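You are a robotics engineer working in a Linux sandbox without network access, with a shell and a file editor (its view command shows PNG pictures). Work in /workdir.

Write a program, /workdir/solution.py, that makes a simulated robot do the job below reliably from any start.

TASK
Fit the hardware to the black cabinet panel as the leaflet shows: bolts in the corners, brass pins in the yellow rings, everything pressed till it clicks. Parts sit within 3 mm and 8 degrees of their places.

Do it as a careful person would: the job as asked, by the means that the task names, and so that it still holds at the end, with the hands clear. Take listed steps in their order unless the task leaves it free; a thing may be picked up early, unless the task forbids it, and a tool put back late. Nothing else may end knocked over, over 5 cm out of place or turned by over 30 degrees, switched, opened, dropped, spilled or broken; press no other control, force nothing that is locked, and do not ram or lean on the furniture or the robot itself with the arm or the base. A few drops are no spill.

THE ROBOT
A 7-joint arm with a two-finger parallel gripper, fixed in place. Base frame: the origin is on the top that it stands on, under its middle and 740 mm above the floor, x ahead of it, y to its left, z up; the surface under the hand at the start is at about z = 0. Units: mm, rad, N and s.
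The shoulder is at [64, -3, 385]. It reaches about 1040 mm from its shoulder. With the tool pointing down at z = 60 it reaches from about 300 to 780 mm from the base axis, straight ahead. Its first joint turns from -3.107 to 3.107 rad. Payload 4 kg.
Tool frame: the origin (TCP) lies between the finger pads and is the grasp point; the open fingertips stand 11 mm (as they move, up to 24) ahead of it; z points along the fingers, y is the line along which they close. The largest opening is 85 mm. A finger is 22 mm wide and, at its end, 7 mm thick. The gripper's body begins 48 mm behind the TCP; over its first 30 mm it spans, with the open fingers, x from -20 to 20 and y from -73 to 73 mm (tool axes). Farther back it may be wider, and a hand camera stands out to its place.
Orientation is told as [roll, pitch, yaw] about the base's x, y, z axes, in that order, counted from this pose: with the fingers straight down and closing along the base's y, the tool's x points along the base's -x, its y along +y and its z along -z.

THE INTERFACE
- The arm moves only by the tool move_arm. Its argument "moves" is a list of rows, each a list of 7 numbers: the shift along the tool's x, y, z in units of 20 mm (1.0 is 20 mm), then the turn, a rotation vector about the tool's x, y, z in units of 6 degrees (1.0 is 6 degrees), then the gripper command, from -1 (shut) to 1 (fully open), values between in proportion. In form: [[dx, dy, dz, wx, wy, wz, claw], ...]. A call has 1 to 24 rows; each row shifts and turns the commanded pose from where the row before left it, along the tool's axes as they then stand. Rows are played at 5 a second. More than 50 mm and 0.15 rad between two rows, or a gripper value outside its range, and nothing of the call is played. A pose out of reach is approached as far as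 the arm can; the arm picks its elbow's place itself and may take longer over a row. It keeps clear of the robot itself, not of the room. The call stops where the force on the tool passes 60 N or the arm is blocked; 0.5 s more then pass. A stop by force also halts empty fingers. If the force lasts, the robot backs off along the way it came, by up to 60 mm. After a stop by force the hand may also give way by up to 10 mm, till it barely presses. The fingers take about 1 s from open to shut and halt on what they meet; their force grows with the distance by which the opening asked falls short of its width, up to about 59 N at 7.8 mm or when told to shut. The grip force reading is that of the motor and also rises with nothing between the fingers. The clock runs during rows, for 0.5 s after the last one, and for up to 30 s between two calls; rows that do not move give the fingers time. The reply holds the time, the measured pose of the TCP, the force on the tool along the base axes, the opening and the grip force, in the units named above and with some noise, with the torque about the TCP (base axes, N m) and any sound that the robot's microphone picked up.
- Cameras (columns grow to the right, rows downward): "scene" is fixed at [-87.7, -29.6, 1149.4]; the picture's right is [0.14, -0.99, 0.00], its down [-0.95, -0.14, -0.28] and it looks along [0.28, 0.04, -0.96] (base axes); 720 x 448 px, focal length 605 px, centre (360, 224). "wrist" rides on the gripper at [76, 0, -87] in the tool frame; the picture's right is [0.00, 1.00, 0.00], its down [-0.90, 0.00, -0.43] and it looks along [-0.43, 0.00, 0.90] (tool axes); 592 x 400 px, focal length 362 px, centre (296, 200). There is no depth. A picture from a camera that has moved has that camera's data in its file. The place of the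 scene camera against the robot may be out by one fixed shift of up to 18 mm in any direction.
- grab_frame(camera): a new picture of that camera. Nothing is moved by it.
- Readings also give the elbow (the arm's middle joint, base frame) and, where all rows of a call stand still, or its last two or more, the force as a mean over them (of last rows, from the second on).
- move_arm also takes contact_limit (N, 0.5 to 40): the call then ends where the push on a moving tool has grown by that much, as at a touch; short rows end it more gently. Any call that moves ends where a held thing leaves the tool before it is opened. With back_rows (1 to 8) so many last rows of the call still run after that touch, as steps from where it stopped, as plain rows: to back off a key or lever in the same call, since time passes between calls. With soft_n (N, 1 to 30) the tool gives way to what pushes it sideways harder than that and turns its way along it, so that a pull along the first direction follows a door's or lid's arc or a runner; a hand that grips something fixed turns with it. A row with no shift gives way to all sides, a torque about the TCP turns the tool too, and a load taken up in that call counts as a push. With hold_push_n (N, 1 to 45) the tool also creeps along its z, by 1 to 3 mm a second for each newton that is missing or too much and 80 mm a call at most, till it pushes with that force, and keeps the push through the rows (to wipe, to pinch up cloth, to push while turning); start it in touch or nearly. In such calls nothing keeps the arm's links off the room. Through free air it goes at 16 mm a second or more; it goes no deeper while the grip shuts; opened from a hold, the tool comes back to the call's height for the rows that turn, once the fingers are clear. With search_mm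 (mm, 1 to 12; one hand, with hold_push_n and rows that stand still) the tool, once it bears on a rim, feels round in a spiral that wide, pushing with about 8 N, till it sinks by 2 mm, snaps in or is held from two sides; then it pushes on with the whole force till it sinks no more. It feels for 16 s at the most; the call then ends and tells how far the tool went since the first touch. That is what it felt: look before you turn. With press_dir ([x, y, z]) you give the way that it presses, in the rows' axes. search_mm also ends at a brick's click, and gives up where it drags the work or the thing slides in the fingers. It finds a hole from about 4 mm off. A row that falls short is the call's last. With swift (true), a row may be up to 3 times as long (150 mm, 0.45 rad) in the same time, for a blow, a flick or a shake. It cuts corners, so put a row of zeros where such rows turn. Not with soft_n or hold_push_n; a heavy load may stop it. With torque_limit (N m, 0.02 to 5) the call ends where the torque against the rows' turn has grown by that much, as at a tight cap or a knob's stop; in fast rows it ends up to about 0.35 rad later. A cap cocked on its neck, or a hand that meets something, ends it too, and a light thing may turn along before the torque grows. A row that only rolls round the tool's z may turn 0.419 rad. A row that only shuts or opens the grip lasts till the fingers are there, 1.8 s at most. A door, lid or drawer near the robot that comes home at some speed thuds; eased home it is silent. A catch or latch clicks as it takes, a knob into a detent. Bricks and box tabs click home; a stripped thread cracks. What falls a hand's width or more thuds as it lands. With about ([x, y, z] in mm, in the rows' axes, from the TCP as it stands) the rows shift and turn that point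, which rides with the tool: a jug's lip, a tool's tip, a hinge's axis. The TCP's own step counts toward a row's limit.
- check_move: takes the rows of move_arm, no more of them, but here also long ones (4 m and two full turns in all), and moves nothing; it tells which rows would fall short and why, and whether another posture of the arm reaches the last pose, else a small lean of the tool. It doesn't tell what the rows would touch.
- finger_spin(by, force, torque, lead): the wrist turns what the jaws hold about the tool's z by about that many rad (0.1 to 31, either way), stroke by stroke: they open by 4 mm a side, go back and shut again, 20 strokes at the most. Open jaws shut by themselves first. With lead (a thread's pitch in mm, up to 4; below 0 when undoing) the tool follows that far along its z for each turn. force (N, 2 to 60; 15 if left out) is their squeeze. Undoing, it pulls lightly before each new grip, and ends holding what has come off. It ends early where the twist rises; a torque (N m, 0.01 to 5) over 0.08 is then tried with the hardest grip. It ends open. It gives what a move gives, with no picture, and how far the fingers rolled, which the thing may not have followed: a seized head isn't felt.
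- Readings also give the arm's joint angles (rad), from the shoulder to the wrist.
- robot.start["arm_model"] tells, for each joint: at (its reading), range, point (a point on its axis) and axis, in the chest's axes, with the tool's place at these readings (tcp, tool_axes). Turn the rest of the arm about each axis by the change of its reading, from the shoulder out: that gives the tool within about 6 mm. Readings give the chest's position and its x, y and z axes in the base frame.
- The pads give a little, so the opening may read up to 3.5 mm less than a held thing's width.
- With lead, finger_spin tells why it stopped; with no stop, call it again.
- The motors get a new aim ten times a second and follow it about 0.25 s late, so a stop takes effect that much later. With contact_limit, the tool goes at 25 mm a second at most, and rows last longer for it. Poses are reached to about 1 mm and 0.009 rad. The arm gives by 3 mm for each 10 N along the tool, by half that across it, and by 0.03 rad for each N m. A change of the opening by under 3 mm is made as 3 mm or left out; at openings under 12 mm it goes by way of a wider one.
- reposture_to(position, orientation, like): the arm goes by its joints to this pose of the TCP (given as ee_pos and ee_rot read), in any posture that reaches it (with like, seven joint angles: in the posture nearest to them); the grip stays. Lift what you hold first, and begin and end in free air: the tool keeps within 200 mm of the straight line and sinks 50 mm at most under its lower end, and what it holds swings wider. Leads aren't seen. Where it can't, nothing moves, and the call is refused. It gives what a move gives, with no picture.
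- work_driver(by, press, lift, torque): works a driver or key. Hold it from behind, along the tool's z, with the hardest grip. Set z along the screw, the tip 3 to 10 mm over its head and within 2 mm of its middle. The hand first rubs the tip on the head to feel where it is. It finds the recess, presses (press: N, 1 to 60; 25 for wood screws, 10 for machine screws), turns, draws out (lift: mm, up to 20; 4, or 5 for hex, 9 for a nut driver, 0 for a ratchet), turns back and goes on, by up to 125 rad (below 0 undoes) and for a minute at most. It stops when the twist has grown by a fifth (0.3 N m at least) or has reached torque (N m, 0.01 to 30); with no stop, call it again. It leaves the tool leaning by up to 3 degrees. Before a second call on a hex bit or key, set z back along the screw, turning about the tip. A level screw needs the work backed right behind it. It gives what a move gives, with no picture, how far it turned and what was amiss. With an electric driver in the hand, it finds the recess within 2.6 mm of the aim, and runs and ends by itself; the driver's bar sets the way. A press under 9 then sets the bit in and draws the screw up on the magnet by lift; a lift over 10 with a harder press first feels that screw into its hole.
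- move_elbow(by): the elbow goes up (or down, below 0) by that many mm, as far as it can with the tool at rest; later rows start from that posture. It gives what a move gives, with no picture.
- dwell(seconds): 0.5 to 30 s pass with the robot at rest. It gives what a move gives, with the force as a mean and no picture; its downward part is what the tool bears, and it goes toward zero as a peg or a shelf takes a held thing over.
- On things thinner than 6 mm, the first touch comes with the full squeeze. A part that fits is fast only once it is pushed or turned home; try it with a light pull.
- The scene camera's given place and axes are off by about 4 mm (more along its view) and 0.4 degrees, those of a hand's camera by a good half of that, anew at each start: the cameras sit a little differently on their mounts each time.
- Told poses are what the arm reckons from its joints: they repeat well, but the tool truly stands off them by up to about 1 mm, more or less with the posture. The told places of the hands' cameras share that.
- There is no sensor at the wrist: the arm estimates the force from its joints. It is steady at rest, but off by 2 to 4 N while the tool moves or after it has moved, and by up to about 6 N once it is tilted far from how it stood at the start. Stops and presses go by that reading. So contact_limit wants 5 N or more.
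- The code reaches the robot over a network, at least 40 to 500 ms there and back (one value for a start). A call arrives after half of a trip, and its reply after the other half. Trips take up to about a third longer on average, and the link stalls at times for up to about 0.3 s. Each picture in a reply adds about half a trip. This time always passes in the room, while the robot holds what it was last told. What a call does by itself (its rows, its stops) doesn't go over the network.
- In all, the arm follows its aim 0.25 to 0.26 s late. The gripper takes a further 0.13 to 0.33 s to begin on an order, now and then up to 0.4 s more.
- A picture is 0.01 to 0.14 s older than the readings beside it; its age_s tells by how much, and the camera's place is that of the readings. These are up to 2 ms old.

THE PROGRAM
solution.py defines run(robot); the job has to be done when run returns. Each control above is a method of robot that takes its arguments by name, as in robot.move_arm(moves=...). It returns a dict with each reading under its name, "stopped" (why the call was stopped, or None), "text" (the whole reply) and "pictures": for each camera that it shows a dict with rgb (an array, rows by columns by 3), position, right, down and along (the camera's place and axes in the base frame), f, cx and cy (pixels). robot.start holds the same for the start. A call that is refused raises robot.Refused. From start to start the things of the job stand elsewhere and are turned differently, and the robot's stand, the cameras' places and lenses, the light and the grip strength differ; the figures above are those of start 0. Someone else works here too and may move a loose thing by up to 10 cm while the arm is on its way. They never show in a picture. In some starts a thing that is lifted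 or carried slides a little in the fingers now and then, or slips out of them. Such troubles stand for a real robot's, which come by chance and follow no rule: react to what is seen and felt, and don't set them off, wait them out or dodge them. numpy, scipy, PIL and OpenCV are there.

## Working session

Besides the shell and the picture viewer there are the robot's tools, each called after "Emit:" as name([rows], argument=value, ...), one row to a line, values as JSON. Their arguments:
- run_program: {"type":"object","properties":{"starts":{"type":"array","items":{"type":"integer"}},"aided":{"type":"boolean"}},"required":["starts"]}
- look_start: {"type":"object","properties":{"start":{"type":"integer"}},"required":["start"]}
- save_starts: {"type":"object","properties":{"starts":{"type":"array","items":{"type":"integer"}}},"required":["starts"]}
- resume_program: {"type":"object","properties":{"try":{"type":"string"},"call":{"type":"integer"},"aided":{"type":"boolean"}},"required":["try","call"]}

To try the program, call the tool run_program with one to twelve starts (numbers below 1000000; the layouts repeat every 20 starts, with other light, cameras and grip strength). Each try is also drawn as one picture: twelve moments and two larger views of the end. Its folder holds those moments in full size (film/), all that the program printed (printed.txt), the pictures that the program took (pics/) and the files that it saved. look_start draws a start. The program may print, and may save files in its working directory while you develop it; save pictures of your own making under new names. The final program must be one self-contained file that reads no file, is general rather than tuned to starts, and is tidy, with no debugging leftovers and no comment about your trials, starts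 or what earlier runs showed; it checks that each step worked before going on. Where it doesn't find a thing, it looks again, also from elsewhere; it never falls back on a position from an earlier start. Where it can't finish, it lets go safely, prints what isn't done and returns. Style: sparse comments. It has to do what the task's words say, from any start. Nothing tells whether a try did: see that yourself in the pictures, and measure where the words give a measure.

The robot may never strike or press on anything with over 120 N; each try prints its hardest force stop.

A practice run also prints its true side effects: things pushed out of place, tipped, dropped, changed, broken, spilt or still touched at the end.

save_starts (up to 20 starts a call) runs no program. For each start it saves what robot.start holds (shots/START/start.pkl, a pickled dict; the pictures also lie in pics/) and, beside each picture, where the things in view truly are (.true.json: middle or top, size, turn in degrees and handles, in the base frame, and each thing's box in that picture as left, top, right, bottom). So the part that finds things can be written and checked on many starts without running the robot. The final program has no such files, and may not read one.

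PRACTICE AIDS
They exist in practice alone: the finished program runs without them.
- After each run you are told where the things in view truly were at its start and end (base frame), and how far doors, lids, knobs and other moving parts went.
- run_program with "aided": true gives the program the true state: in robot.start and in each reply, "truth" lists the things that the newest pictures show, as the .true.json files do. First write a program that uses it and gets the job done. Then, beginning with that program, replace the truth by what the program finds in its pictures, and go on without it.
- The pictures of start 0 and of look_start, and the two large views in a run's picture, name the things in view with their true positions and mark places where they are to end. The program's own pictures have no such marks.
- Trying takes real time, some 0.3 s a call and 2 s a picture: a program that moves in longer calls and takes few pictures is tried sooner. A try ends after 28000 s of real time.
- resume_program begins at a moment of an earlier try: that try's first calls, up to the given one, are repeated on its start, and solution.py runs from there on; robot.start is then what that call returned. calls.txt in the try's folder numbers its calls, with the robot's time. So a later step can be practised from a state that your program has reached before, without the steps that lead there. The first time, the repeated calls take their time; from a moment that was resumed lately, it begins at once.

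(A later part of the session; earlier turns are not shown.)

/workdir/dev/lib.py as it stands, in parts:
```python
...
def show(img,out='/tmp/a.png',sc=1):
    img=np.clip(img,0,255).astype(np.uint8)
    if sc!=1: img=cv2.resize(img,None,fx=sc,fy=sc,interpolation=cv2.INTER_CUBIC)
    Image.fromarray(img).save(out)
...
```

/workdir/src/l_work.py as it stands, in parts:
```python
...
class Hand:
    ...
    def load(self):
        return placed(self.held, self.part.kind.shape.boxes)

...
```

```bash
cd /workdir; sed -n 1393,1594p solution.py
```

```text
# ---------------------------------------------------------------- the workplace

LEAFLET_LEAN = 27 * DEG
SURVEY = [(450, 110), (300, 110), (100, 110), (-100, 110), (-300, 120), (-440, 120), (-440, -20), (-300, -20),
          (-440, -160), (-300, -160), (-100, -150), (100, -150), (300, -160), (450, -160), (450, -20), (300, -20),
          (100, -20), (-100, -20)]
WIDE_SURVEY = [(x, y) for n, y in enumerate((190, 60, -70, -200, -310))
               for x in range(-490, 531, 145)[::(-1) ** n] if abs(x) > 220 or -250 < y < 150]


def find_leaflet(views):
    """The room that the standing leaflet takes, from its light border; all of the back if it is not seen."""
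    rim = [(s, 0, 0, 1) for s in range(-200, 201, 40)] + [
        (side * 210, t, -side, 0) for side in (1, -1) for t in range(10, 130, 20)]
    rim = np.array(rim, float)
    up = np.array([0, np.sin(LEAFLET_LEAN), np.cos(LEAFLET_LEAN)])
    pairs = np.array([np.outer(rim[:, 0] + d * rim[:, 2], EX) + np.outer(rim[:, 1] + d * rim[:, 3], up) for d in (4, -7)])
    feet = np.array([(x, y, 0) for x in range(-180, 181, 4) for y in range(148, 240, 3)], float)
    best = (0.35, None)
    for yaw in np.arange(-6, 7, 2) * DEG:
        points = feet[:, None, None] + pairs @ turn(EZ * yaw).T
        total, count = np.zeros((2, len(feet), len(rim)))
        for view in views:
            uv = view.project(points)
            light, shown = sample(view.soft[..., 2], uv), view.shows(uv).all(axis=1)
            total += shown * ramp((light[:, 0] + 10) / (light[:, 1] + 10), 1.2, 2)
            count += shown
        score = (total / (count + 0.3)).mean(axis=1)
        if score.max() > best[0]:
            best = score.max(), flat(*feet[np.argmax(score)], yaw)
    foot, half = (flat(0, 155, 0), 340) if best[1] is None else (best[1], 214)
    return placed(foot @ pose(R=turn(EX * -LEAFLET_LEAN)), block(-half, half, -4, 90, 0, 302))


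class Bench:
    """What is known about the things around the robot, and the looking that keeps it true."""

    def __init__(self, arm):
        self.arm = arm
        self.parts, self.refuted, self.last_seen = [], [], None
        self.tall, self.wall = ROBOT_STAND, None
        self.lost = self.rounds = 0
        self.find_panel()

    def overview(self):
        """A view from high up that shows the panel, and the panel's frame in the base frame."""
        arm = self.arm
        self.fixed = np.concatenate([self.tall, [block(-2000, 2000, -2000, 2000, -50, 280)]])
        arm.line(shifted(arm.aim, EZ * max(0, 380 - arm.aim[2, 3])))
        for x, y in ((330, 0), (330, -170), (330, 170), (220, -300), (220, 300), (460, 0)):
            view = self.look_at(carry(inv(arm.frame), (x, y, PANEL)), 520, EZ)
            frame = view and match_panel(view)
            if frame is not None:
                return view, arm.frame @ frame
        raise Trouble("the panel was not found")

    def find_panel(self):
        overview, frame = self.overview()
        views = [overview]
        self.adopt(frame, self.arm.mount, views)
        for x, yaw in ((-70, 90), (-60, 0), (0, 270), (60, 180), (70, 90)):
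            views.append(self.look_at(np.array([x, 0, PANEL]), 280, EZ, yaws=(yaw + np.arange(-45, 46, 15)) * DEG))
        views = [view for view in views if view]
        self.adopt(*calibrate(views, frame), views)
        self.cast = colour_cast(views)
        PIN.places = PIN.places or ringed_holes(views)

    def adopt(self, frame, mount, views):
        self.arm.adopt(frame, mount)
        self.wall = placed(frame, WALL) if self.wall is None else self.wall
        self.tall = np.concatenate([find_leaflet([view.settle(frame, mount) for view in views]),
                                    placed(inv(frame), [*ROBOT_STAND, *self.wall])])
        self.fixed = np.concatenate([FURNITURE, self.tall])

    def check_panel(self):
        """Finds the panel anew if its holes no longer show where they were."""
        view = self.look_at(EZ * PANEL, 240, EZ)
        if view and len(find_holes(view, 1.5)[0]) < 3:
            with contextlib.suppress(Trouble):
                self.find_panel()
            self.fixed = np.concatenate([FURNITURE, self.tall])

    def others(self, but=None):
        return np.concatenate([np.zeros((0, 4, 4))] + [part.boxes for part in self.parts if part is not but])

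    def obstacles(self, but=None):
        return np.concatenate([self.fixed, self.others(but)])

    def loose(self, kind):
        return [part for part in self.parts if part.kind is kind and not part.fitted]

    def look_at(self, target, distance, toward, **options):
        """A view of a point from about a given direction, or None if the arm can't get there."""
        obstacles = self.obstacles()
        T = self.arm.viewpoint(target, distance, toward, obstacles, **options)
        if T is None:
            return None
        try:
            self.arm.spread(85, obstacles)
            self.arm.travel(T, obstacles)
        except Trouble:
            return None
        return self.arm.look()

    def survey(self, spots, height=260):
        views = [self.look_at(np.array([x, y, BOARD]), height, EZ, spread=(0, 12, 24, 34)) for x, y in spots]
        return [view.ignore(self.tall) for view in views if view]

    def close_views(self, point, distance=175, count=2):
        """Views of a point from different sides."""
        views, first = [], heading(self.arm.T[:3, 0])
        for azimuth in first + np.array([0, 120, -120, 60, -60, 180]) * DEG:
            toward = turn(EZ * azimuth) @ turn(EY * 27 * DEG) @ EZ
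            if len(views) < count and all(unit(view.eye - point) @ toward < 0.93 for view in views):
                view = self.look_at(point, distance, toward, spread=(0, 12, 22))
                if view and not hidden(point[None], view.eye, *box_planes(self.tall))[0]:
                    views.append(view.ignore(self.tall))
        return views

    def locate(self, part):
        """Measures from close by how a loose part lies; if it is not there, it is struck off."""
        kind = part.kind
        for _ in range(3):
            middle = part.middle
            views = self.close_views(middle, 150 + kind.shape.radius)
            self.strike_off(part)
            if not views:
                break
            best = examine(kind, part.T, views, self.cast, self.parts)
            if best.score < 0.6:
                best = polish(best, views, self.cast, self.parts)
            rivals = [] if overlap(best, self.parts) else [best]
            if not rivals or best.score < SURE:
                rivals += discover(views, self.cast, middle[:2] - 55, middle[:2] + 55, {kind: 1}, self.parts)
            best = max(rivals, key=lambda rival: rival.score, default=None)
            if best is None or best.score < CLOSE_ENOUGH:
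                break
            part.T, part.score = best.T, best.score
            self.parts.append(part)
            if np.linalg.norm(part.middle - middle) < 25:
                break
        found = part in self.parts
        self.last_seen = None if found else middle
        self.refuted += [] if found else [part]
        return found

    def stands_at(self, part, place, views):
        """Whether the views show the part on its place or part way into it."""
        if not views:
            return False
        kind, screens = part.kind, nearby(self.obstacles(part), place[:3, 3], 100)
        upright = place @ flat(0, 0, 0, heading((inv(place) @ part.T)[:, 0]))
        fits = [fit(kind.shape, guess, views, stiffness((0.8, 0.8, 2), 0.05), screens, 2.5)
                for guess in [part.T] + kind.started(upright)]
        T = max(fits, key=lambda T: support(kind.shape, T, views, screens))
        score = support(kind.shape, T, views, screens) * np.sqrt(colour_match(kind, T, views, self.cast, screens))
        if score < CLOSE_ENOUGH or not kind.stands(T, [place], 10):
            return False
        part.T, part.score = T, score
        return True

    def strike_off(self, part):
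        """Forgets where a part is, but for a point to begin the search at."""
        self.parts.remove(part)
        self.last_seen = part.middle

    def missing(self):
        counts = {kind: len(kind.homes) - sum(part.kind is kind for part in self.parts) for kind in KINDS}
        return {kind: count for kind, count in counts.items() if count > 0}

    def search(self, spots, height):
        """Looks for the missing parts from over the spots, and at the doubtful finds from close by."""
        views = self.survey(spots, height)
        low, high = np.min(spots, axis=0) - 120, np.max(spots, axis=0) + 120
        for _ in range(3 if views else 0):
            found = discover(views, self.cast, low, high, self.missing(), self.parts, self.refuted)
            self.parts += found
            doubtful = [part for part in found if part.score < 0.52 and not part.kind.stands(part.T, part.kind.homes, 3)]
            if all([self.locate(part) for part in doubtful]):
                break

    def find_missing(self, needed=None):
        """Looks for newly missing parts and for one of a needed kind: where it was, all over, and from elsewhere."""
        aside = turn(EZ * 2.4 * self.rounds)[:2, 0] * 35 * (self.rounds > 0)
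        plans = [(SURVEY + aside, 260), (WIDE_SURVEY + aside, 230)]
        if self.last_seen is not None:
            around = np.array([(-60, -50), (60, -50), (60, 50), (-60, 50)])
            plans.insert(0, (np.clip(self.last_seen[:2], (-430, -170), (440, 110)) + around, 250))
        for spots, height in plans:
            if sum(self.missing().values()) > self.lost or (needed and not self.loose(needed)):
                if spots is plans[-1][0]:
                    self.refuted, self.rounds = [], self.rounds + 1
                self.search(spots, height)
        self.lost, self.last_seen = sum(self.missing().values()), None

    def start_afresh(self, doubted):
        """Forgets all loose parts and finds them anew, at first leaving the doubted ones aside."""
        self.parts, self.refuted, self.last_seen = [part for part in self.parts if part.fitted], doubted, None
        self.find_missing()


# ---------------------------------------------------------------- choosing grasps
```

```bash
cd /workdir; ls runs/029_start408/pics | wc -l; cat > dev/t_408.py <<'E'
from lib import *
import json
d='/workdir/runs/029_start408'
F=sorted(glob.glob(d+'/pics/*_wrist.png'),key=lambda f:int(os.path.basename(f).split('_')[0]))
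out=[]
for k,f in enumerate(F):
    j=json.load(open(f[:-4]+'.json')); p=np.array(j['position']); a=np.array(j['along'])
    t=(15-p[2])/a[2]; q=p+a*t
    out.append('%d:%s(%d,%d|%d)'%(k,os.path.basename(f).split('_')[0],q[0],q[1],t))
print(len(F)); print(' '.join(out))
E
python dev/t_408.py
```

```text
718
358
0:000(497,109|380) 1:007(331,0|539) 2:009(326,-61|298) 3:012(330,-68|298) 4:014(329,-127|298) 5:022(329,-188|298) 6:024(330,-200|298) 7:027(439,-580|261) 8:029(439,-431|261) 9:031(440,-231|260) 10:034(440,-32|260) 11:036(450,167|259) 12:039(450,308|258) 13:041(310,308|258) 14:043(310,168|259) 15:050(172,309|260) 16:052(170,170|259) 17:055(181,-28|258) 18:061(178,-229|260) 19:063(168,-429|259) 20:066(169,-579|260) 21:068(308,-579|259) 22:070(307,-429|260) 23:073(307,-229|260) 24:075(308,-29|260) 25:079(463,277|221) 26:085(453,267|219) 27:087(226,290|166) 28:089(229,287|166) 29:093(368,249|172) 30:099(379,248|173) 31:105(188,168|181) 32:107(189,175|180) 33:116(169,165|179) 34:122(259,49|184) 35:143(264,51|190) 36:150(178,127|181) 37:157(190,123|181) 38:164(171,122|178) 39:171(321,50|183) 40:198(331,53|184) 41:216(260,297|169) 42:222(263,298|169) 43:227(267,305|159) 44:242(365,-338|222) 45:259(353,-335|229) 46:277(457,197|169) 47:279(454,195|168) 48:283(465,191|157) 49:302(325,-25|249) 50:304(326,-145|250) 51:306(426,-144|250) 52:308(426,-25|249) 53:310(418,-46|190) 54:317(427,-28|190) 55:324(417,-33|178) 56:335(310,-199|164) 57:351(327,-200|190) 58:353(309,-190|191) 59:357(383,-199|230) 60:369(341,-310|178) 61:392(343,-314|187) 62:410(235,270|200) 63:412(246,252|199) 64:418(242,250|180) 65:424(215,52|181) 66:442(219,53|189) 67:446(232,216|200) 68:448(254,210|200) 69:451(245,219|174) 70:458(403,59|173) 71:476(402,56|180) 72:480(242,161|200) 73:483(258,176|200) 74:487(243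,169|177) 75:493(232,-309|177) 76:510(232,-309|187) 77:518(238,139|199) 78:520(239,118|199) 79:523(241,127|175) 80:529(395,-312|175) 81:546(396,-313|184) 82:551(369,255|175) 83:553(372,245|174) 84:556(378,244|173) 85:568(230,-124|174) 86:585(232,-126|184) 87:597(226,292|166) 88:599(229,288|166) 89:602(224,291|158) 90:614(307,-199|165) 91:624(306,-199|187) 92:630(321,-208|187) 93:639(371,-199|220) 94:654(378,-22|250) 95:656(377,-142|250) 96:658(477,-142|249) 97:660(479,-23|250) 98:663(330,-130|258) 99:665(390,-51|250) 100:667(390,-171|250) 101:669(489,-171|249) 102:672(490,-52|250) 103:674(379,-257|180) 104:676(372,-269|180) 105:678(439,-581|260) 106:680(439,-431|260) 107:682(440,-231|260) 108:684(441,-30|260) 109:686(451,168|260) 110:688(451,309|260) 111:690(312,310|260) 112:692(311,167|260) 113:694(171,308|260) 114:696(172,169|260) 115:698(181,-30|260) 116:704(179,-229|260) 117:706(169,-429|260) 118:708(168,-579|260) 119:710(309,-578|260) 120:712(310,-428|260) 121:714(309,-229|261) 122:716(308,-29|260) 123:718(477,-108|167) 124:723(476,-112|166) 125:729(389,-50|250) 126:731(390,-170|250) 127:733(490,-171|250) 128:736(491,-51|250) 129:738(411,-259|173) 130:744(407,-266|173) 131:746(440,-580|260) 132:748(439,-430|260) 133:750(440,-230|261) 134:755(441,-30|260) 135:757(451,169|259) 136:759(452,308|260) 137:761(312,309|259) 138:763(311,170|259) 139:765(170,310|259) 140:768(170,170|259) 141:770(179,-29|259) 142:772(179,-228|260) 143:774(169,-429|260) 144:776(168,-577|262) 145:778(307,-579|262) 146:780(308,-431|262) 147:782(310,-229|260) 148:784(309,-30|260) 149:786(476,-117|173) 150:792(482,-108|175) 151:795(391,-51|250) 152:798(389,-172|250) 153:800(490,-172|250) 154:802(491,-51|250) 155:810(474,-108|168) 156:816(477,-109|169) 157:819(390,-50|250) 158:821(390,-169|250) 159:823(489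,-170|250) 160:825(489,-50|250) 161:827(294,40|195) 162:829(304,56|192) 163:835(438,-581|259) 164:837(438,-431|260) 165:839(439,-231|260) 166:844(441,-30|260) 167:846(451,169|260) 168:848(450,310|259) 169:850(310,310|258) 170:852(311,169|259) 171:854(170,310|258) 172:859(171,170|259) 173:861(181,-29|259) 174:866(179,-229|260) 175:868(168,-429|259) 176:871(169,-579|261) 177:873(309,-578|260) 178:875(308,-430|259) 179:877(308,-230|260) 180:879(309,-29|261) 181:881(476,-100|176) 182:886(471,-107|174) 183:892(329,-130|258) 184:894(438,-581|260) 185:896(439,-431|261) 186:898(439,-231|261) 187:900(440,-30|260) 188:902(450,168|260) 189:904(452,309|260) 190:906(312,310|260) 191:908(311,170|260) 192:914(171,309|260) 193:916(169,170|259) 194:918(179,-29|258) 195:923(180,-230|259) 196:925(169,-431|261) 197:927(168,-581|261) 198:929(308,-581|263) 199:931(308,-432|262) 200:933(310,-231|259) 201:935(310,-31|258) 202:937(378,230|163) 203:942(377,229|166) 204:945(522,359|230) 205:947(522,213|230) 206:950(521,-365|230) 207:952(521,-511|229) 208:954(520,-655|228) 209:956(391,-655|228) 210:958(392,-511|229) 211:960(391,-365|229) 212:965(389,-220|231) 213:967(389,-76|230) 214:969(389,69|229) 215:971(389,213|229) 216:973(390,359|229) 217:978(262,360|230) 218:980(262,215|229) 219:982(261,70|228) 220:984(260,-75|228) 221:989(260,-218|230) 222:991(260,-364|230) 223:993(259,-509|230) 224:995(258,-653|228) 225:997(129,-654|228) 226:999(130,-509|229) 227:1001(130,-364|229) 228:1003(131,-219|229) 229:1005(131,-74|229) 230:1009(131,70|230) 231:1011(131,216|230) 232:1013(132,361|230) 233:1015(23,361|229) 234:1023(20,215|229) 235:1029(20,-363|229) 236:1031(19,-509|231) 237:1033(17,-654|231) 238:1036(391,-52|248) 239:1038(391,-171|249) 240:1040(491,-172|249) 241:1042(491,-52|248) 242:1045(294,38|195) 243:1048(303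,56|192) 244:1054(389,-246|196) 245:1056(365,-259|196) 246:1058(463,-555|259) 247:1060(464,-403|260) 248:1062(462,-204|260) 249:1067(465,-3|259) 250:1069(475,195|259) 251:1071(475,335|260) 252:1073(334,336|260) 253:1078(335,195|259) 254:1080(194,335|259) 255:1082(194,195|260) 256:1084(203,-4|259) 257:1089(203,-204|260) 258:1091(194,-404|260) 259:1093(194,-554|261) 260:1095(334,-554|261) 261:1097(333,-404|261) 262:1100(332,-205|259) 263:1102(333,-4|259) 264:1104(473,-102|166) 265:1106(471,-105|166) 266:1110(472,-111|142) 267:1125(317,-203|166) 268:1136(314,-211|189) 269:1142(325,-193|188) 270:1147(374,-206|225) 271:1154(385,-110|183) 272:1180(387,-112|196) 273:1183(391,-120|185) 274:1185(392,-139|184) 275:1201(338,186|178) 276:1203(345,187|178) 277:1213(374,181|186) 278:1224(276,-106|198) 279:1234(301,-120|202) 280:1236(314,-143|203) 281:1240(319,-123|188) 282:1246(429,-20|171) 283:1279(428,-18|172) 284:1333(429,-19|173) 285:1387(428,-24|179) 286:1390(343,116|179) 287:1396(346,122|177) 288:1400(357,134|159) 289:1406(330,-200|164) 290:1416(299,-200|197) 291:1418(319,-211|198) 292:1426(390,-201|233) 293:1433(308,-125|172) 294:1445(299,-120|204) 295:1450(314,-144|204) 296:1453(312,-134|189) 297:1460(428,-184|170) 298:1496(427,-186|170) 299:1518(427,-184|178) 300:1521(183,-403|191) 301:1523(177,-413|191) 302:1526(185,-370|196) 303:1532(237,60|207) 304:1555(236,41|208) 305:1559(304,-581|185) 306:1561(300,-587|185) 307:1564(325,-603|151) 308:1576(314,-283|216) 309:1589(314,-182|209) 310:1591(300,-207|208) 311:1598(313,-162|214) 312:1604(237,-252|176) 313:1623(239,-252|184) 314:1626(277,-438|218) 315:1628(285,-444|218) 316:1631(267,-423|160) 317:1641(342,-200|169) 318:1651(330,-199|239) 319:1653(307,-186|240) 320:1659(322,-199|190) 321:1665(215,-7|178) 322:1682(217,-8|189) 323:1685(172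,-596|201) 324:1687(169,-595|202) 325:1693(149,-587|157) 326:1701(368,-210|183) 327:1712(335,-194|239) 328:1718(348,-216|238) 329:1725(368,-212|180) 330:1731(239,-252|173) 331:1753(234,-252|183) 332:1756(415,-409|188) 333:1758(426,-421|190) 334:1761(412,-409|178) 335:1767(202,-8|196) 336:1780(200,-8|212) 337:1783(415,-510|187) 338:1785(428,-517|187) 339:1788(425,-510|173) 340:1795(242,-252|185) 341:1810(248,-252|199) 342:1814(470,268|222) 343:1816(457,277|222) 344:1819(481,264|164) 345:1830(395,-265|174) 346:1850(400,-265|185) 347:1856(411,149|200) 348:1858(402,155|200) 349:1861(413,149|159) 350:1870(395,-265|178) 351:1896(396,-265|178) 352:1902(260,10|220) 353:1904(391,9|220) 354:1906(391,-129|220) 355:1908(390,-268|220) 356:1910(260,-270|219) 357:1912(261,-130|220)
```

```bash
cd /workdir; cat > dev/t_408b.py <<'E'
from lib import *
d='/workdir/runs/029_start408'
F=sorted(glob.glob(d+'/pics/*_wrist.png'),key=lambda f:int(os.path.basename(f).split('_')[0]))
ims=[]
for k in (123,124,149,150,155,156,181,182,264,265,266,103):
    im=np.array(Image.open(F[k]).convert('RGB'))[80:320,136:456].copy(); im=cv2.resize(im,(400,300),interpolation=cv2.INTER_CUBIC)
    cv2.putText(im,str(k),(5,20),0,0.7,(255,0,0),2); ims.append(im)
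show(np.vstack([np.hstack(ims[i:i+4]) for i in range(0,12,4)]))
E
python dev/t_408b.py
```

```text
(no output)
```

View /tmp/a.png

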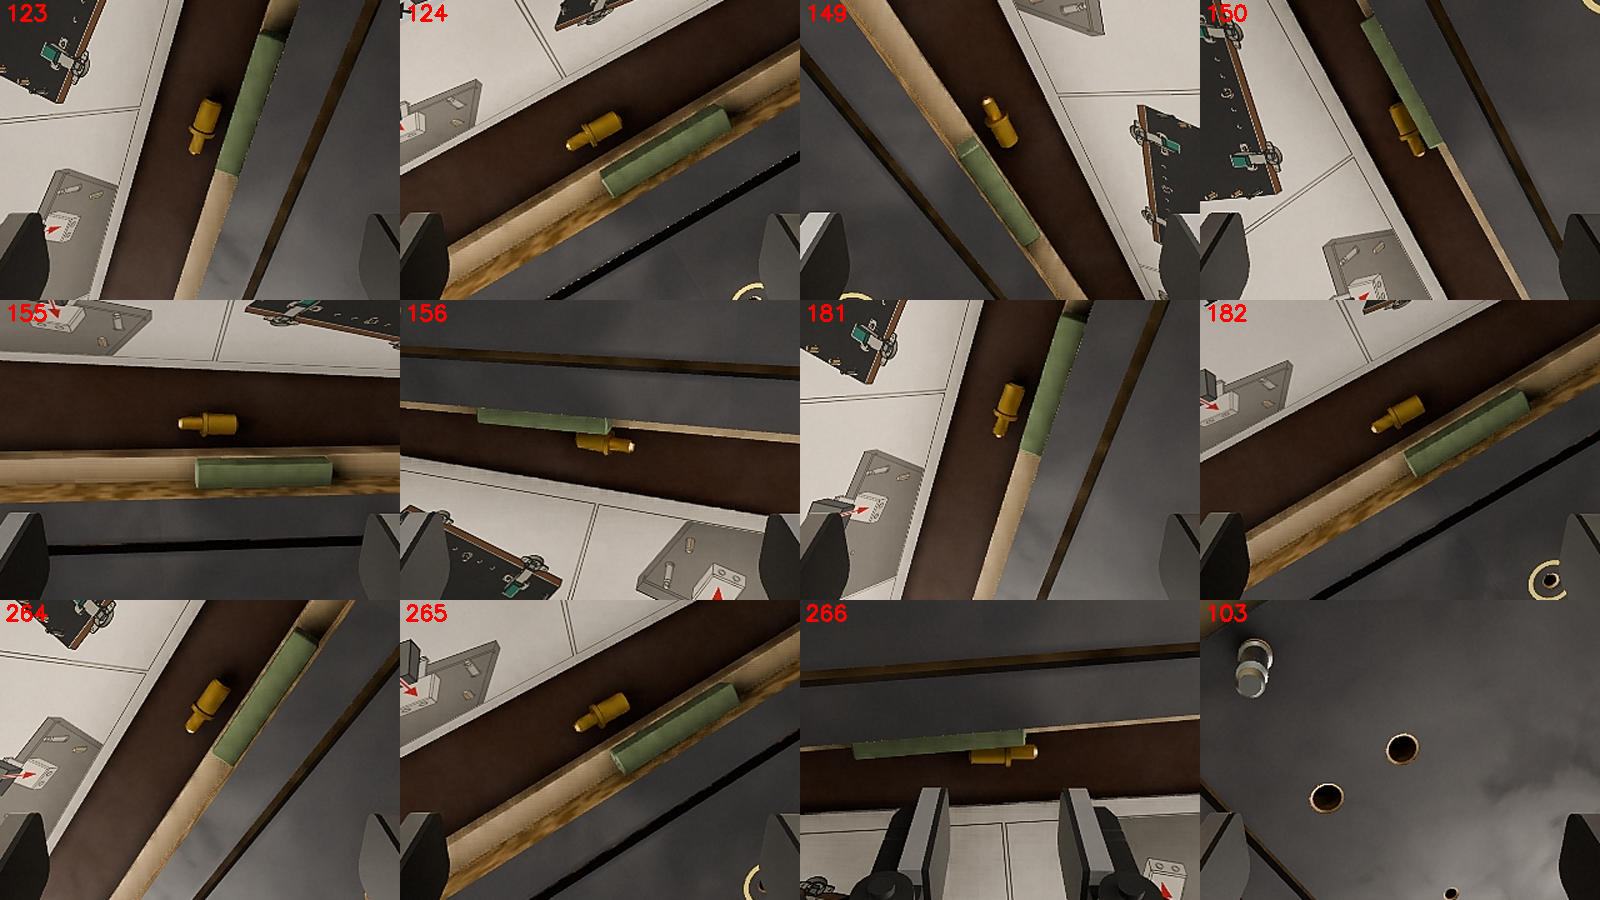

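```bash
cd /workdir; cat dev/lib.py; sed -n 1001,1392p solution.py
```

```text
import glob,sys,os,pickle,time
sys.path.insert(0,'/workdir/dev')
from pk import *
for _f in sorted(glob.glob('/workdir/'+os.environ.get('SRC','src')+'/[a-z]_*.py')): exec(compile(open(_f).read(),_f,'exec'))
np.set_printoptions(suppress=True,precision=2,linewidth=160)
def view_of(f):
    p=load(f); v=View(p,p['o'].get('gap',85));
    if "frame" in p["o"]: v.settle(p["o"]["frame"],p["o"]["mount"])
    v.o=p['o']; v.name=os.path.basename(f)[:-4]; return v
def show(img,out='/tmp/a.png',sc=1):
    img=np.clip(img,0,255).astype(np.uint8)
    if sc!=1: img=cv2.resize(img,None,fx=sc,fy=sc,interpolation=cv2.INTER_CUBIC)
    Image.fromarray(img).save(out)
def overlay(v,items,centre,half=60,sc=3,boxes=(),dots=True):
    c=np.round(v.project(centre)).astype(int); M=np.array([[sc,0,-(c[0]-half)*sc+(sc-1)/2],[0,sc,-(c[1]-half)*sc+(sc-1)/2]],float)
    im=cv2.warpAffine(v.rgb,M,(int(2*half*sc),int(2*half*sc)),flags=cv2.INTER_CUBIC)
    im=bright(np.clip(im,0,255)).copy(); cols=[(255,0,0),(0,0,255),(255,0,255),(0,200,0)]
    for k,(shape,T) in enumerate(items):
        _,p,uv,n,w=shape.edges(T,v,box_planes(boxes) if len(boxes) else None)
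        for q in uv@M[:,:2].T+M[:,2]: cv2.circle(im,tuple(np.round(q*8).astype(int).tolist()),6,cols[k%4],-1,cv2.LINE_AA,3)
    return im
PIN.places=[flat(0,y,PANEL) for y in (-93,66)]
# ---------------------------------------------------------------- finding parts

SURE, CLOSE_ENOUGH, AT_HOME, DOUBTFUL = 0.45, 0.36, 0.28, 0.2


def ramp(x, low, high):
    return np.clip((x - low) / (high - low), 0, 1)


def colour_cast(views):
    """The panel's tint against its green, which is taken for the tint of the light."""
    spots = np.array([(x, y, PANEL) for x in range(-150, 151, 20) for y in range(-60, 41, 20)])
    seen = np.concatenate([sample(view.soft, view.project(spots))[view.sees(spots)] for view in views]) + 4
    return np.median(np.log(seen / seen[:, 1:2]), axis=0).astype(np.float32)


def colours(rgb, cast):
    """How pale, wooden, brassy, teal and like bare metal these pixels look; metal may mirror the table."""
    r, g, b = np.moveaxis(rgb * np.exp(-cast * (1 - (rgb[..., 1:2] / 255) ** 2)), -1, 0)
    lit = ramp(g, 35, 65)
    pale = ramp(np.maximum(r, g) - b, 16 + 0.1 * g, 6 + 0.05 * g) * ramp(g - r, 12 + 0.2 * g, 6 + 0.12 * g) * lit
    wood = ramp(r - b, 12, 26) * ramp(r - g, 2, 10) * ramp(g, 50, 90) * ramp((g - b) / (g + 20), 0.5, 0.38)
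    brass = ramp((g - b) / (g + 20), 0.22, 0.4) * ramp(r - g, -4, 6) * ramp(g, 25, 55)
    teal = ramp(g - r, 12, 30) * ramp(b - r, 5, 20) * ramp(g - b, -15, -3)
    metal = np.maximum(pale, 0.5 * lit * ramp(g - r, 4 + 0.05 * g, 0.01 * g))
    return np.stack([pale, wood, brass, teal, metal], -1).astype(np.float32)


def standing_out(view, size):
    """How much brighter in red or darker in green each pixel is than what lies around it."""
    red, green = view.soft[..., 0], view.soft[..., 1]
    disk = cv2.getStructuringElement(cv2.MORPH_ELLIPSE, (size, size))
    brighter = cv2.morphologyEx(red, cv2.MORPH_TOPHAT, disk) / (red + 20)
    darker = cv2.morphologyEx(green, cv2.MORPH_BLACKHAT, disk) / (green + 20)
    return np.maximum(ramp(brighter, 0.02, 0.1), 0.6 * ramp(darker, 0.03, 0.1))


def furniture_edges(view):
    """The pixel places and normals of the furniture's edges in a view, with a tree of the places."""
    if view.furniture is None:
        _, _, uv, normals, _ = FIXED.edges(np.eye(4), view)
        uv, normals = (np.vstack([rows, np.zeros((3, 2))]) for rows in (uv, normals))
        view.furniture = uv, normals, cKDTree(uv)
    return view.furniture


def support(shape, T, views, boxes=()):
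    """How well the views show the shape's edges, from 0 to 1; those that the furniture explains count little."""
    screens = box_planes(boxes) if len(boxes) else None
    offsets = np.arange(-7, 8) / 2
    total, count = 0.0, 1e-6
    for view in views:
        _, _, uv, normal, weight = shape.edges(T, view, screens)
        if len(uv):
            shown = (edge_peaks(view, uv, normal, offsets) * np.exp(-0.5 * (offsets / 0.8) ** 2)).max(axis=1)
            places, normals, tree = furniture_edges(view)
            distance, k = tree.query(uv, 3)
            known = ((distance < 6) & (np.abs(np.sum((places[k] - uv[:, None]) * normals[k], axis=2)) < 2.5)
                     & (np.abs(np.sum(normals[k] * normal[:, None], axis=2)) > 0.93)).any(axis=1)
            total += weight @ np.where(known, np.minimum(shown, 0.35), shown)
            count += weight.sum()
    return total / count


class Relief:
    """Edges and colours of several views, laid on a stack of levels over a patch of the table."""

    CELL, RISE, LEVELS, WAYS = 1.5, 4.0, 14, 6

    def __init__(self, views, cast, low, high):
        self.low = np.asarray(low, float) - 75
        self.size = w, h = tuple(int(n) for n in (np.asarray(high) + 75 - self.low) / self.CELL)
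        self.maps = np.zeros((self.WAYS + 5, self.LEVELS, h, w), np.uint8)
        layers = [self.features(view, cast) for view in views]
        for level in range(self.LEVELS):
            total, z = np.zeros((3, h, w, 4), np.uint16), (level + 0.5) * self.RISE
            for view, groups in zip(views, layers):
                rim = (view.on_level((CORNERS[::2, :2] + 1) * view.centre, z)[:, :2] - self.low) / self.CELL
                (x0, y0), (x1, y1) = np.clip([rim.min(axis=0), rim.max(axis=0)], 0, self.size).astype(int)
                K = np.array([[view.f, 0, view.centre[0]], [0, view.f, view.centre[1]], [0, 0, 1]])
                corner = np.append(self.low + np.array([x0, y0]) * self.CELL, z)
                H = K @ view.C[:3, :3].T @ np.column_stack([EX * self.CELL, EY * self.CELL, corner - view.eye])
                for k, group in enumerate(groups if x1 > x0 and y1 > y0 else ()):
                    total[k, y0:y1, x0:x1] += cv2.warpPerspective(
                        group, H, (int(x1 - x0), int(y1 - y0)), flags=cv2.INTER_LINEAR | cv2.WARP_INVERSE_MAP)
            scale = np.float32(255) / np.maximum(total[2, ..., 3], 3)
            for k in range(self.WAYS + 5):
                self.maps[k, level] = total[k // 4, ..., k % 4] * scale
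        self.busy = self.maps[:self.WAYS].max(axis=0)
        x, y = np.meshgrid(np.arange(w), np.arange(h))
        self.places = np.dstack([x, y]) * self.CELL + self.low
        self.inside = self.patch = ((self.places >= low) & (self.places <= np.asarray(high) - 2)).all(axis=2)
        self.ground = ground(self.places[::2, ::2]).repeat(2, axis=0).repeat(2, axis=1)[:h, :w]

    def features(self, view, cast):
        cosine, sine = cv2.split(view.slopes)
        slope = np.hypot(cosine, sine) + 1e-6
        middle = view.on_level(view.centre, BOARD)
        scale = view.f / np.linalg.norm(view.eye - middle)
        maps = []
        uv, normals, _ = furniture_edges(view)
        for angle in np.arange(self.WAYS) * np.pi / self.WAYS:
            tx, ty = unit(view.project(middle + (np.cos(angle), np.sin(angle), 0)) - view.centre).tolist()
            across = np.maximum(cosine * (ty ** 2 - tx ** 2) - sine * (2 * tx * ty), 0)
            new = np.ones_like(slope)
            u, v = np.round(uv[np.abs(normals @ (tx, ty)) < 0.55]).astype(int).T
            new[v, u] = 0.35
            maps.append(across ** 2 / (slope * (slope + 0.8)) * cv2.erode(new, np.ones((4, 4))))
        tints = colours(view.soft, cast)
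        tints[..., WOOD] *= standing_out(view, int(8 * scale) * 2 + 1)
        if scale > 1.7:
            maps = [cv2.dilate(layer, cv2.getStructuringElement(cv2.MORPH_CROSS, (3, 3))) for layer in maps]
        u, v = np.meshgrid(np.arange(slope.shape[1]), np.arange(slope.shape[0]))
        ray = unit(view.on_level(np.dstack([u, v]), BOARD) - view.eye)
        weight = (255 * view.free * np.maximum(ray[..., 2] ** 8, 0.03)).astype(np.float32)
        layers = [(layer * weight + 0.5).astype(np.uint8) for layer in maps + list(cv2.split(tints)) + [1]]
        return [cv2.merge(layers[k:k + 4]) for k in (0, 4, 8)]

    def leave_out(self, parts):
        free = self.patch.astype(np.uint8)
        for part in parts:
            for piece in part.kind.shape.pieces:
                outline = np.round((carry(part.T, piece)[:, :2] - self.low) / self.CELL).astype(np.int32)
                cv2.fillConvexPoly(free, cv2.convexHull(outline), 0)
        self.inside = free > 0

    def index(self, channel, points):
        x, y = np.round(points[..., :2] / self.CELL).astype(int).T
        level = np.clip(points[..., 2] // self.RISE, 0, self.LEVELS - 1).astype(int).T
        return (((channel.T * self.LEVELS + level) * self.size[1] + y) * self.size[0] + x).T

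    def search(self, kind, lie, most):
        """The likeliest poses of a part that lies in a given way, as pairs of score and pose."""
        T = kind.resting(lie, 0, 0, 0, 0)
        edges, angles, skin = top_view(kind.shape, T)
        period = np.pi if np.allclose(np.abs(lie[2]).max(), 1, atol=1e-3) and kind.twin and (
            kind.round or abs(lie[2, 2]) > 0.9) else 2 * np.pi
        yaws = np.linspace(0, period, int(period * kind.shape.radius / 3.5) + 6, endpoint=False)
        spins = np.array([turn(EZ * yaw) for yaw in yaws]).transpose(0, 2, 1)
        ways = np.round((angles + yaws[:, None]) * self.WAYS / np.pi).astype(int) % self.WAYS
        flat_maps, found = self.maps.ravel(), []
        reach = np.ones((int(kind.shape.radius / self.CELL) + 1,) * 2, np.uint8)
        for level in (TABLE, BOARD, RACK, PANEL):
            near = cv2.dilate((self.ground == level).astype(np.uint8), reach if level < RACK else None) > 0
            layer = min(int((level + skin[:, 2].mean()) // self.RISE), self.LEVELS - 1)
            seeds = near & self.inside & (self.ground < level + 16)
            seeds &= cv2.blur(self.maps[self.WAYS + kind.colour, layer], (4, 4)) > 70
            seeds &= cv2.blur(self.busy[layer], (2 * len(reach) + 1,) * 2) > 25
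            seeds[::2, ::2] = seeds[1::2, 1::2] = False
            seeds = np.flatnonzero(seeds)
            best = np.zeros(len(seeds))
            best_yaw = np.zeros(len(seeds))
            for yaw, at_edges, at_skin in zip(yaws, self.index(ways, edges @ spins + EZ * level), self.index(
                    np.array(self.WAYS + kind.colour), skin @ spins + EZ * level)):
                k = np.nonzero(flat_maps[seeds + at_edges[::4, None]].mean(axis=0) > 50)[0]
                score = (flat_maps[seeds[k] + at_edges[:, None]].mean(axis=0) / 255
                         * np.sqrt(flat_maps[seeds[k] + at_skin[:, None]].mean(axis=0) / 255))
                better = score > best[k]
                best[k[better]], best_yaw[k[better]] = score[better], yaw
            places = self.places.reshape(-1, 2)[seeds]
            for _ in range(most if len(seeds) else 0):
                k = np.argmax(best)
                if best[k] < 0.16:
                    break
                found.append((best[k], kind.resting(lie, *places[k], level, best_yaw[k])))
                best[np.linalg.norm(places - places[k], axis=1) < 0.5 * kind.shape.radius] = 0
        return found


def spread_evenly(weights, count):
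    return np.searchsorted(np.cumsum(weights), (np.arange(count) + 0.5) / count * np.sum(weights))


def seen_skin(shape, T, eye, count):
    """Points on the faces that show toward the eye."""
    ray = unit(carry(inv(T), eye) - shape.skin)
    weight = shape.skin_areas * np.maximum(np.sum(shape.skin_normals * ray, axis=1), 0)
    weight *= 0.2 + np.maximum(shape.skin_normals @ T[2, :3], 0) ** 2
    k = np.nonzero(weight > 1e-6)[0]
    k = k[~hidden(shape.skin[k], carry(inv(T), eye), shape.planes, shape.starts)]
    return carry(T, shape.skin[k[spread_evenly(weight[k], count)]])


def top_view(shape, T):
    """Edge points with their directions and face points of a shape as seen from above."""
    eye = np.array([0.0, 0.0, 2000.0])
    k, weight = shape.showing(carry(inv(T), eye))
    runs = shape.runs[k] @ T[:3, :3].T
    pick = spread_evenly(weight * np.linalg.norm(runs[:, :2], axis=1), 48)
    return carry(T, shape.points[k[pick]]), heading(runs[pick].T), seen_skin(shape, T, eye, 16)


def in_sight(points, view, screens):
    return view.sees(points) & ~hidden(points, view.eye, *box_planes(screens), slack=0.7)


def clutter(shape, T, view, screens):
    """The share of a plain shape's faces on which a view shows edges that it does not have."""
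    faces = np.zeros(view.free.shape, np.uint8)
    for piece in shape.pieces:
        view.paint(faces, carry(T, piece), 1)
    for u, v in np.round(shape.edges(T, view)[2]).astype(int).tolist():
        cv2.circle(faces, (u, v), 4, 0, -1)
    v, u = np.nonzero(faces & view.free)
    shown = in_sight(view.on_level(np.column_stack([u, v]), carry(T, shape.corners)[:, 2].max()), view, screens)
    return np.sum(np.hypot(*view.slopes[v[shown], u[shown]].T) > 4) / (shown.sum() + 1)


def cover_match(shape, T, view, screens):
    """How much like a cover a view looks: plain from above, with a dark middle from underneath."""
    facing = unit(view.eye - carry(T, shape.middle)) @ T[:3, 2]
    match = 1 - 0.55 * ramp(clutter(shape, T, view, screens), 0.03, 0.15) * (facing > -0.2)
    if abs(facing) > 0.5:
        half = np.ptp(shape.corners, axis=0) / 2 * (1, 1, np.sign(facing))
        ring = np.array([(x, y, 1) for x in np.linspace(-1, 1, 5) for y in np.linspace(-1, 1, 5) if 1 in (abs(x), abs(y))])
        inner, rim = (np.median(sample(view.soft[..., 1], view.project(carry(T, shape.middle + ring * (half - (w, w, 0))))))
                      for w in (6, 1.6))
        match *= np.interp(inner / (rim + 1), [0.65, 0.85], [0.3, 1] if facing > 0 else [1, 0.3])
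    return match


def colour_match(kind, T, views, cast, screens):
    """How much of the part's face has its colour; a cover and a loose dowel also have to look plain."""
    inside, ripple = [], []
    for view in views:
        points = seen_skin(kind.shape, T, view.eye, 30)
        inside.extend(colours(sample(view.soft, view.project(points)), cast)[in_sight(points, view, screens), kind.colour])
        if kind.colour == WOOD and not kind.stands(T, kind.homes + kind.places):
            facing = unit(carry(inv(T), view.eye) * (1, 1, 0)) * 3.9
            for angle in (0, 0.5, -0.5):
                line = carry(T, turn(EZ * angle) @ facing + np.outer(np.arange(-8, 15, 1.5), EZ))
                light = np.log(sample(view.soft[..., 1], view.project(line)) + 10)
                ripple.extend(np.minimum(np.abs(np.diff(light)), 0.15)[in_sight(line, view, screens)[1:]])
    plain = np.mean([cover_match(kind.shape, T, view, screens) for view in views]) if kind.hollow else 1.0
    return float(np.mean(inside or [0]) * ramp(np.mean(ripple or [0]), 0.075, 0.035) * plain)


def lift_of(kind, T):
    """How far the part is from resting on the furniture: above it, or sunk into it if below 0."""
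    points = carry(T, kind.shape.points[::3])
    near = FURNITURE[(np.abs(FURNITURE[:, :2, 3] - T[:2, 3]) < FURNITURE[:, 3, :2] + 100).all(axis=1)]
    out = (np.abs(points[:, None] - near[:, :3, 3]) - near[:, 3, :3]).max(axis=2).min(axis=1)
    in_bore = (BORES[:, 2] - np.linalg.norm(points[:, None, :2] - BORES[:, :2], axis=2)).max(axis=1)
    return float(np.maximum(out, np.minimum(in_bore, 0) - np.maximum(BOARD - points[:, 2], 0)).min())


def lies_on(part, other):
    """Whether a part is higher up than another and touches it."""
    rise = part.middle - other.middle
    return (rise[2] > 3 and np.linalg.norm(rise) < part.kind.shape.radius + other.kind.shape.radius
            and other.kind.shape.depths(carry(inv(other.T) @ part.T, part.kind.shape.points[::3])).max() > -1.5)


def nearest_rest(kind, T, within):
    """The pose of the part lying on level ground that is close to T, or None."""
    up, middle = T[2, :3], carry(T, kind.shape.middle)
    options = []
    for lie in kind.lies:
        for flip in (1, -1) if kind.twin else (1,):
            rest = lie[2] * (flip, flip, 1)
            if kind.round:
                rest = np.append(unit(up[:2] + 1e-9) * np.hypot(*rest[:2]), rest[2])
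            options.append(rest)
    rest = max(options, key=lambda rest: rest @ up)
    if rest @ up < np.cos(within):
        return None
    R = T[:3, :3] @ turn(np.cross(rest, up) / np.sinc(np.arccos(min(rest @ up, 1)) / np.pi))
    low = middle[2] + ((kind.shape.corners - kind.shape.middle) @ R[2]).min()
    level = nearest_level(low)
    T = kind.resting(R, *middle[:2], level, 0)
    return T if abs(level - low) < 5 and abs(lift_of(kind, T)) < 1 else None


def examine(kind, guess, views, cast, known=()):
    """The part as the views show it near a guess, with a score from 0 to 1; it may rest on the known ones."""
    screens = nearby(FURNITURE, guess[:3, 3], kind.shape.radius + 50)
    level = stiffness((4, 4, 0.15), (0.006, 0.006, 0.3))
    T = fit(kind.shape, guess, views, stiffness(4, 0.25), screens)
    score = support(kind.shape, T, views, screens)
    if kind.stands(T, kind.homes + kind.places):
        score *= 0.8 if kind.hollow and kind.stands(T, kind.places) else 1
        return Part(kind, T, score * np.sqrt(colour_match(kind, T, views, cast, screens)))
    propped = kind.shape.radius > 18 and not kind.round and any(
        not other.kind.round and lies_on(Part(kind, T), other) for other in known)
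    score *= np.interp(lift_of(kind, T), [-6, -1.5, 1.5, 6], [0.3, 1, 1, 0.8 if propped else 0.5])
    for start in (T, guess) if kind.round else (T,):
        rest = nearest_rest(kind, start, 25 * DEG if kind.round else 6 * DEG)
        if rest is not None:
            rest = fit(kind.shape, rest, views, level, screens, 3.0 if start is guess else 1.0)
            resting = support(kind.shape, rest, views, screens)
            if resting > score * (0.85 if kind.round else 0.95) and abs(lift_of(kind, rest)) < 1.5:
                T, score = rest, resting
    if (T[2, 2] < -0.5 and not kind.hollow) or (kind.round and abs(T[2, 2]) > 0.5):
        score *= 0.8
    return Part(kind, T, score * np.sqrt(colour_match(kind, T, views, cast, screens)))


def best_views(views, point, count=3):
    around = point + CORNERS[::2] * 12
    seeing = [view for view in views if view.sees(around).mean() > 0.6]
    return sorted(seeing, key=lambda view: np.linalg.norm((view.eye - point) * (2, 2, 1)))[:count]


def overlap(part, others):
    """Whether the part takes up the room of another; on its place it may reach over the one under it."""
    if part.kind.stands(part.T, part.kind.places):
        return any(other.kind is part.kind and np.hypot(*(part.middle - other.middle)[:2]) < 8 for other in others)
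    near = [other for other in others
            if np.linalg.norm(part.middle - other.middle) < part.kind.shape.radius + other.kind.shape.radius]
    return any(np.mean(a.kind.shape.depths(carry(inv(a.T) @ b.T, b.kind.shape.core)) > 0) > 0.04
               for other in near for a, b in ((part, other), (other, part)))


def at_home(kind, home, views, cast):
    views = best_views(views, carry(home, kind.shape.middle))
    if not views:
        return Part(kind, home)
    screens = nearby(FURNITURE, home[:3, 3], kind.shape.radius + 50)
    T = fit(kind.shape, home, views, stiffness((1, 1, 0.5), 0.03), screens, 1.5)
    colour = colour_match(kind, T, views, cast, screens)
    return Part(kind, T, support(kind.shape, T, views, screens) * np.sqrt(colour))


def polish(part, views, cast, known):
    """The best fit near a part, also with the part turned end for end or tipped another way."""
    kind, dice = part.kind, np.random.default_rng(0)
    for n in range(20):
        middle, R = part.middle, part.T[:3, :3]
        if n < 6:
            R = (turn(EZ * np.pi), turn(R[:, 1] * np.pi))[n % 2] @ R
            middle = middle + R[:, 2] * (0, 4, -4)[n // 2]
        else:
            R, middle = turn(dice.normal(0, 0.2, 3)) @ R, middle + dice.normal(0, 1.5, 3)
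        rival = examine(kind, pose(middle - R @ kind.shape.middle, R), views, cast, known)
        if rival.score > part.score + 0.005:
            part = rival
    return part


def discover(views, cast, low, high, wanted, known, refuted=()):
    """The likeliest parts on a patch of the table, up to a wanted count of each kind, beside the known ones."""
    found, relief = [], None
    low, high = np.clip([low, high], *TABLE_TOP)

    def short(kind):
        return wanted.get(kind, 0) - sum(part.kind is kind for part in found)

    def new(part):
        return not overlap(part, known + found) and not any(
            other.kind is part.kind and np.linalg.norm(other.middle - part.middle) < 10 for other in refuted)

    def accept(candidates, least):
        for part in sorted(candidates, key=lambda part: -part.score):
            if part.score > least and short(part.kind) > 0 and new(part):
                found.append(part)

    kinds = sorted(wanted, key=lambda kind: -kind.shape.radius)
    homes, places = ([(kind, T) for kind in kinds for T in getattr(kind, seats)
                      if (T[:2, 3] > low).all() and (T[:2, 3] < high).all()] for seats in ("homes", "places"))
    accept([at_home(kind, home, views, cast) for kind, home in homes], AT_HOME)
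    accept([at_home(kind, T, views, cast) for kind, place in places for T in kind.started(place)], SURE)
    candidates = []
    for unusual, count in ((False, 50), (True, 50), (True, 700)):
        for kind in (kind for kind in kinds if short(kind) > 0):
            relief = relief or Relief(views, cast, low, high)
            piled = count > 50 and not kind.round
            relief.leave_out([part for part in known + found if not piled or part.kind.round or part.kind is kind])
            lies = kind.lies + kind.all_lies * unusual
            guesses = [guess for lie in lies for guess in relief.search(kind, lie, 25 + count // 10)]
            guesses = [(T, best_views(views, carry(T, kind.shape.middle))) for _, T in varied(kind, guesses, count)]
            rough = [(examine(kind, T, seeing, cast, known), seeing) for T, seeing in guesses if seeing]
            fine = []
            for part, seeing in sorted(rough, key=lambda pair: -pair[0].score):
                if part.score > 0.12 and len(fine) < short(kind) + 2 and new(part) and not overlap(part, fine):
                    fine.append(polish(part, seeing, cast, known))
            candidates += fine
            accept(candidates, SURE)
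    accept(candidates, DOUBTFUL)
    return found


def varied(kind, guesses, count):
    """The best guesses, with no more than a few on one spot."""
    kept, middles = [], np.zeros((0, 3))
    for score, T in sorted(guesses, key=lambda guess: -guess[0]):
        middle = carry(T, kind.shape.middle)
        if np.sum(np.linalg.norm(middles - middle, axis=1) < kind.shape.radius) < count ** 0.55 and len(kept) < count:
            kept.append((score, T))
            middles = np.vstack([middles, middle])
    return kept
```

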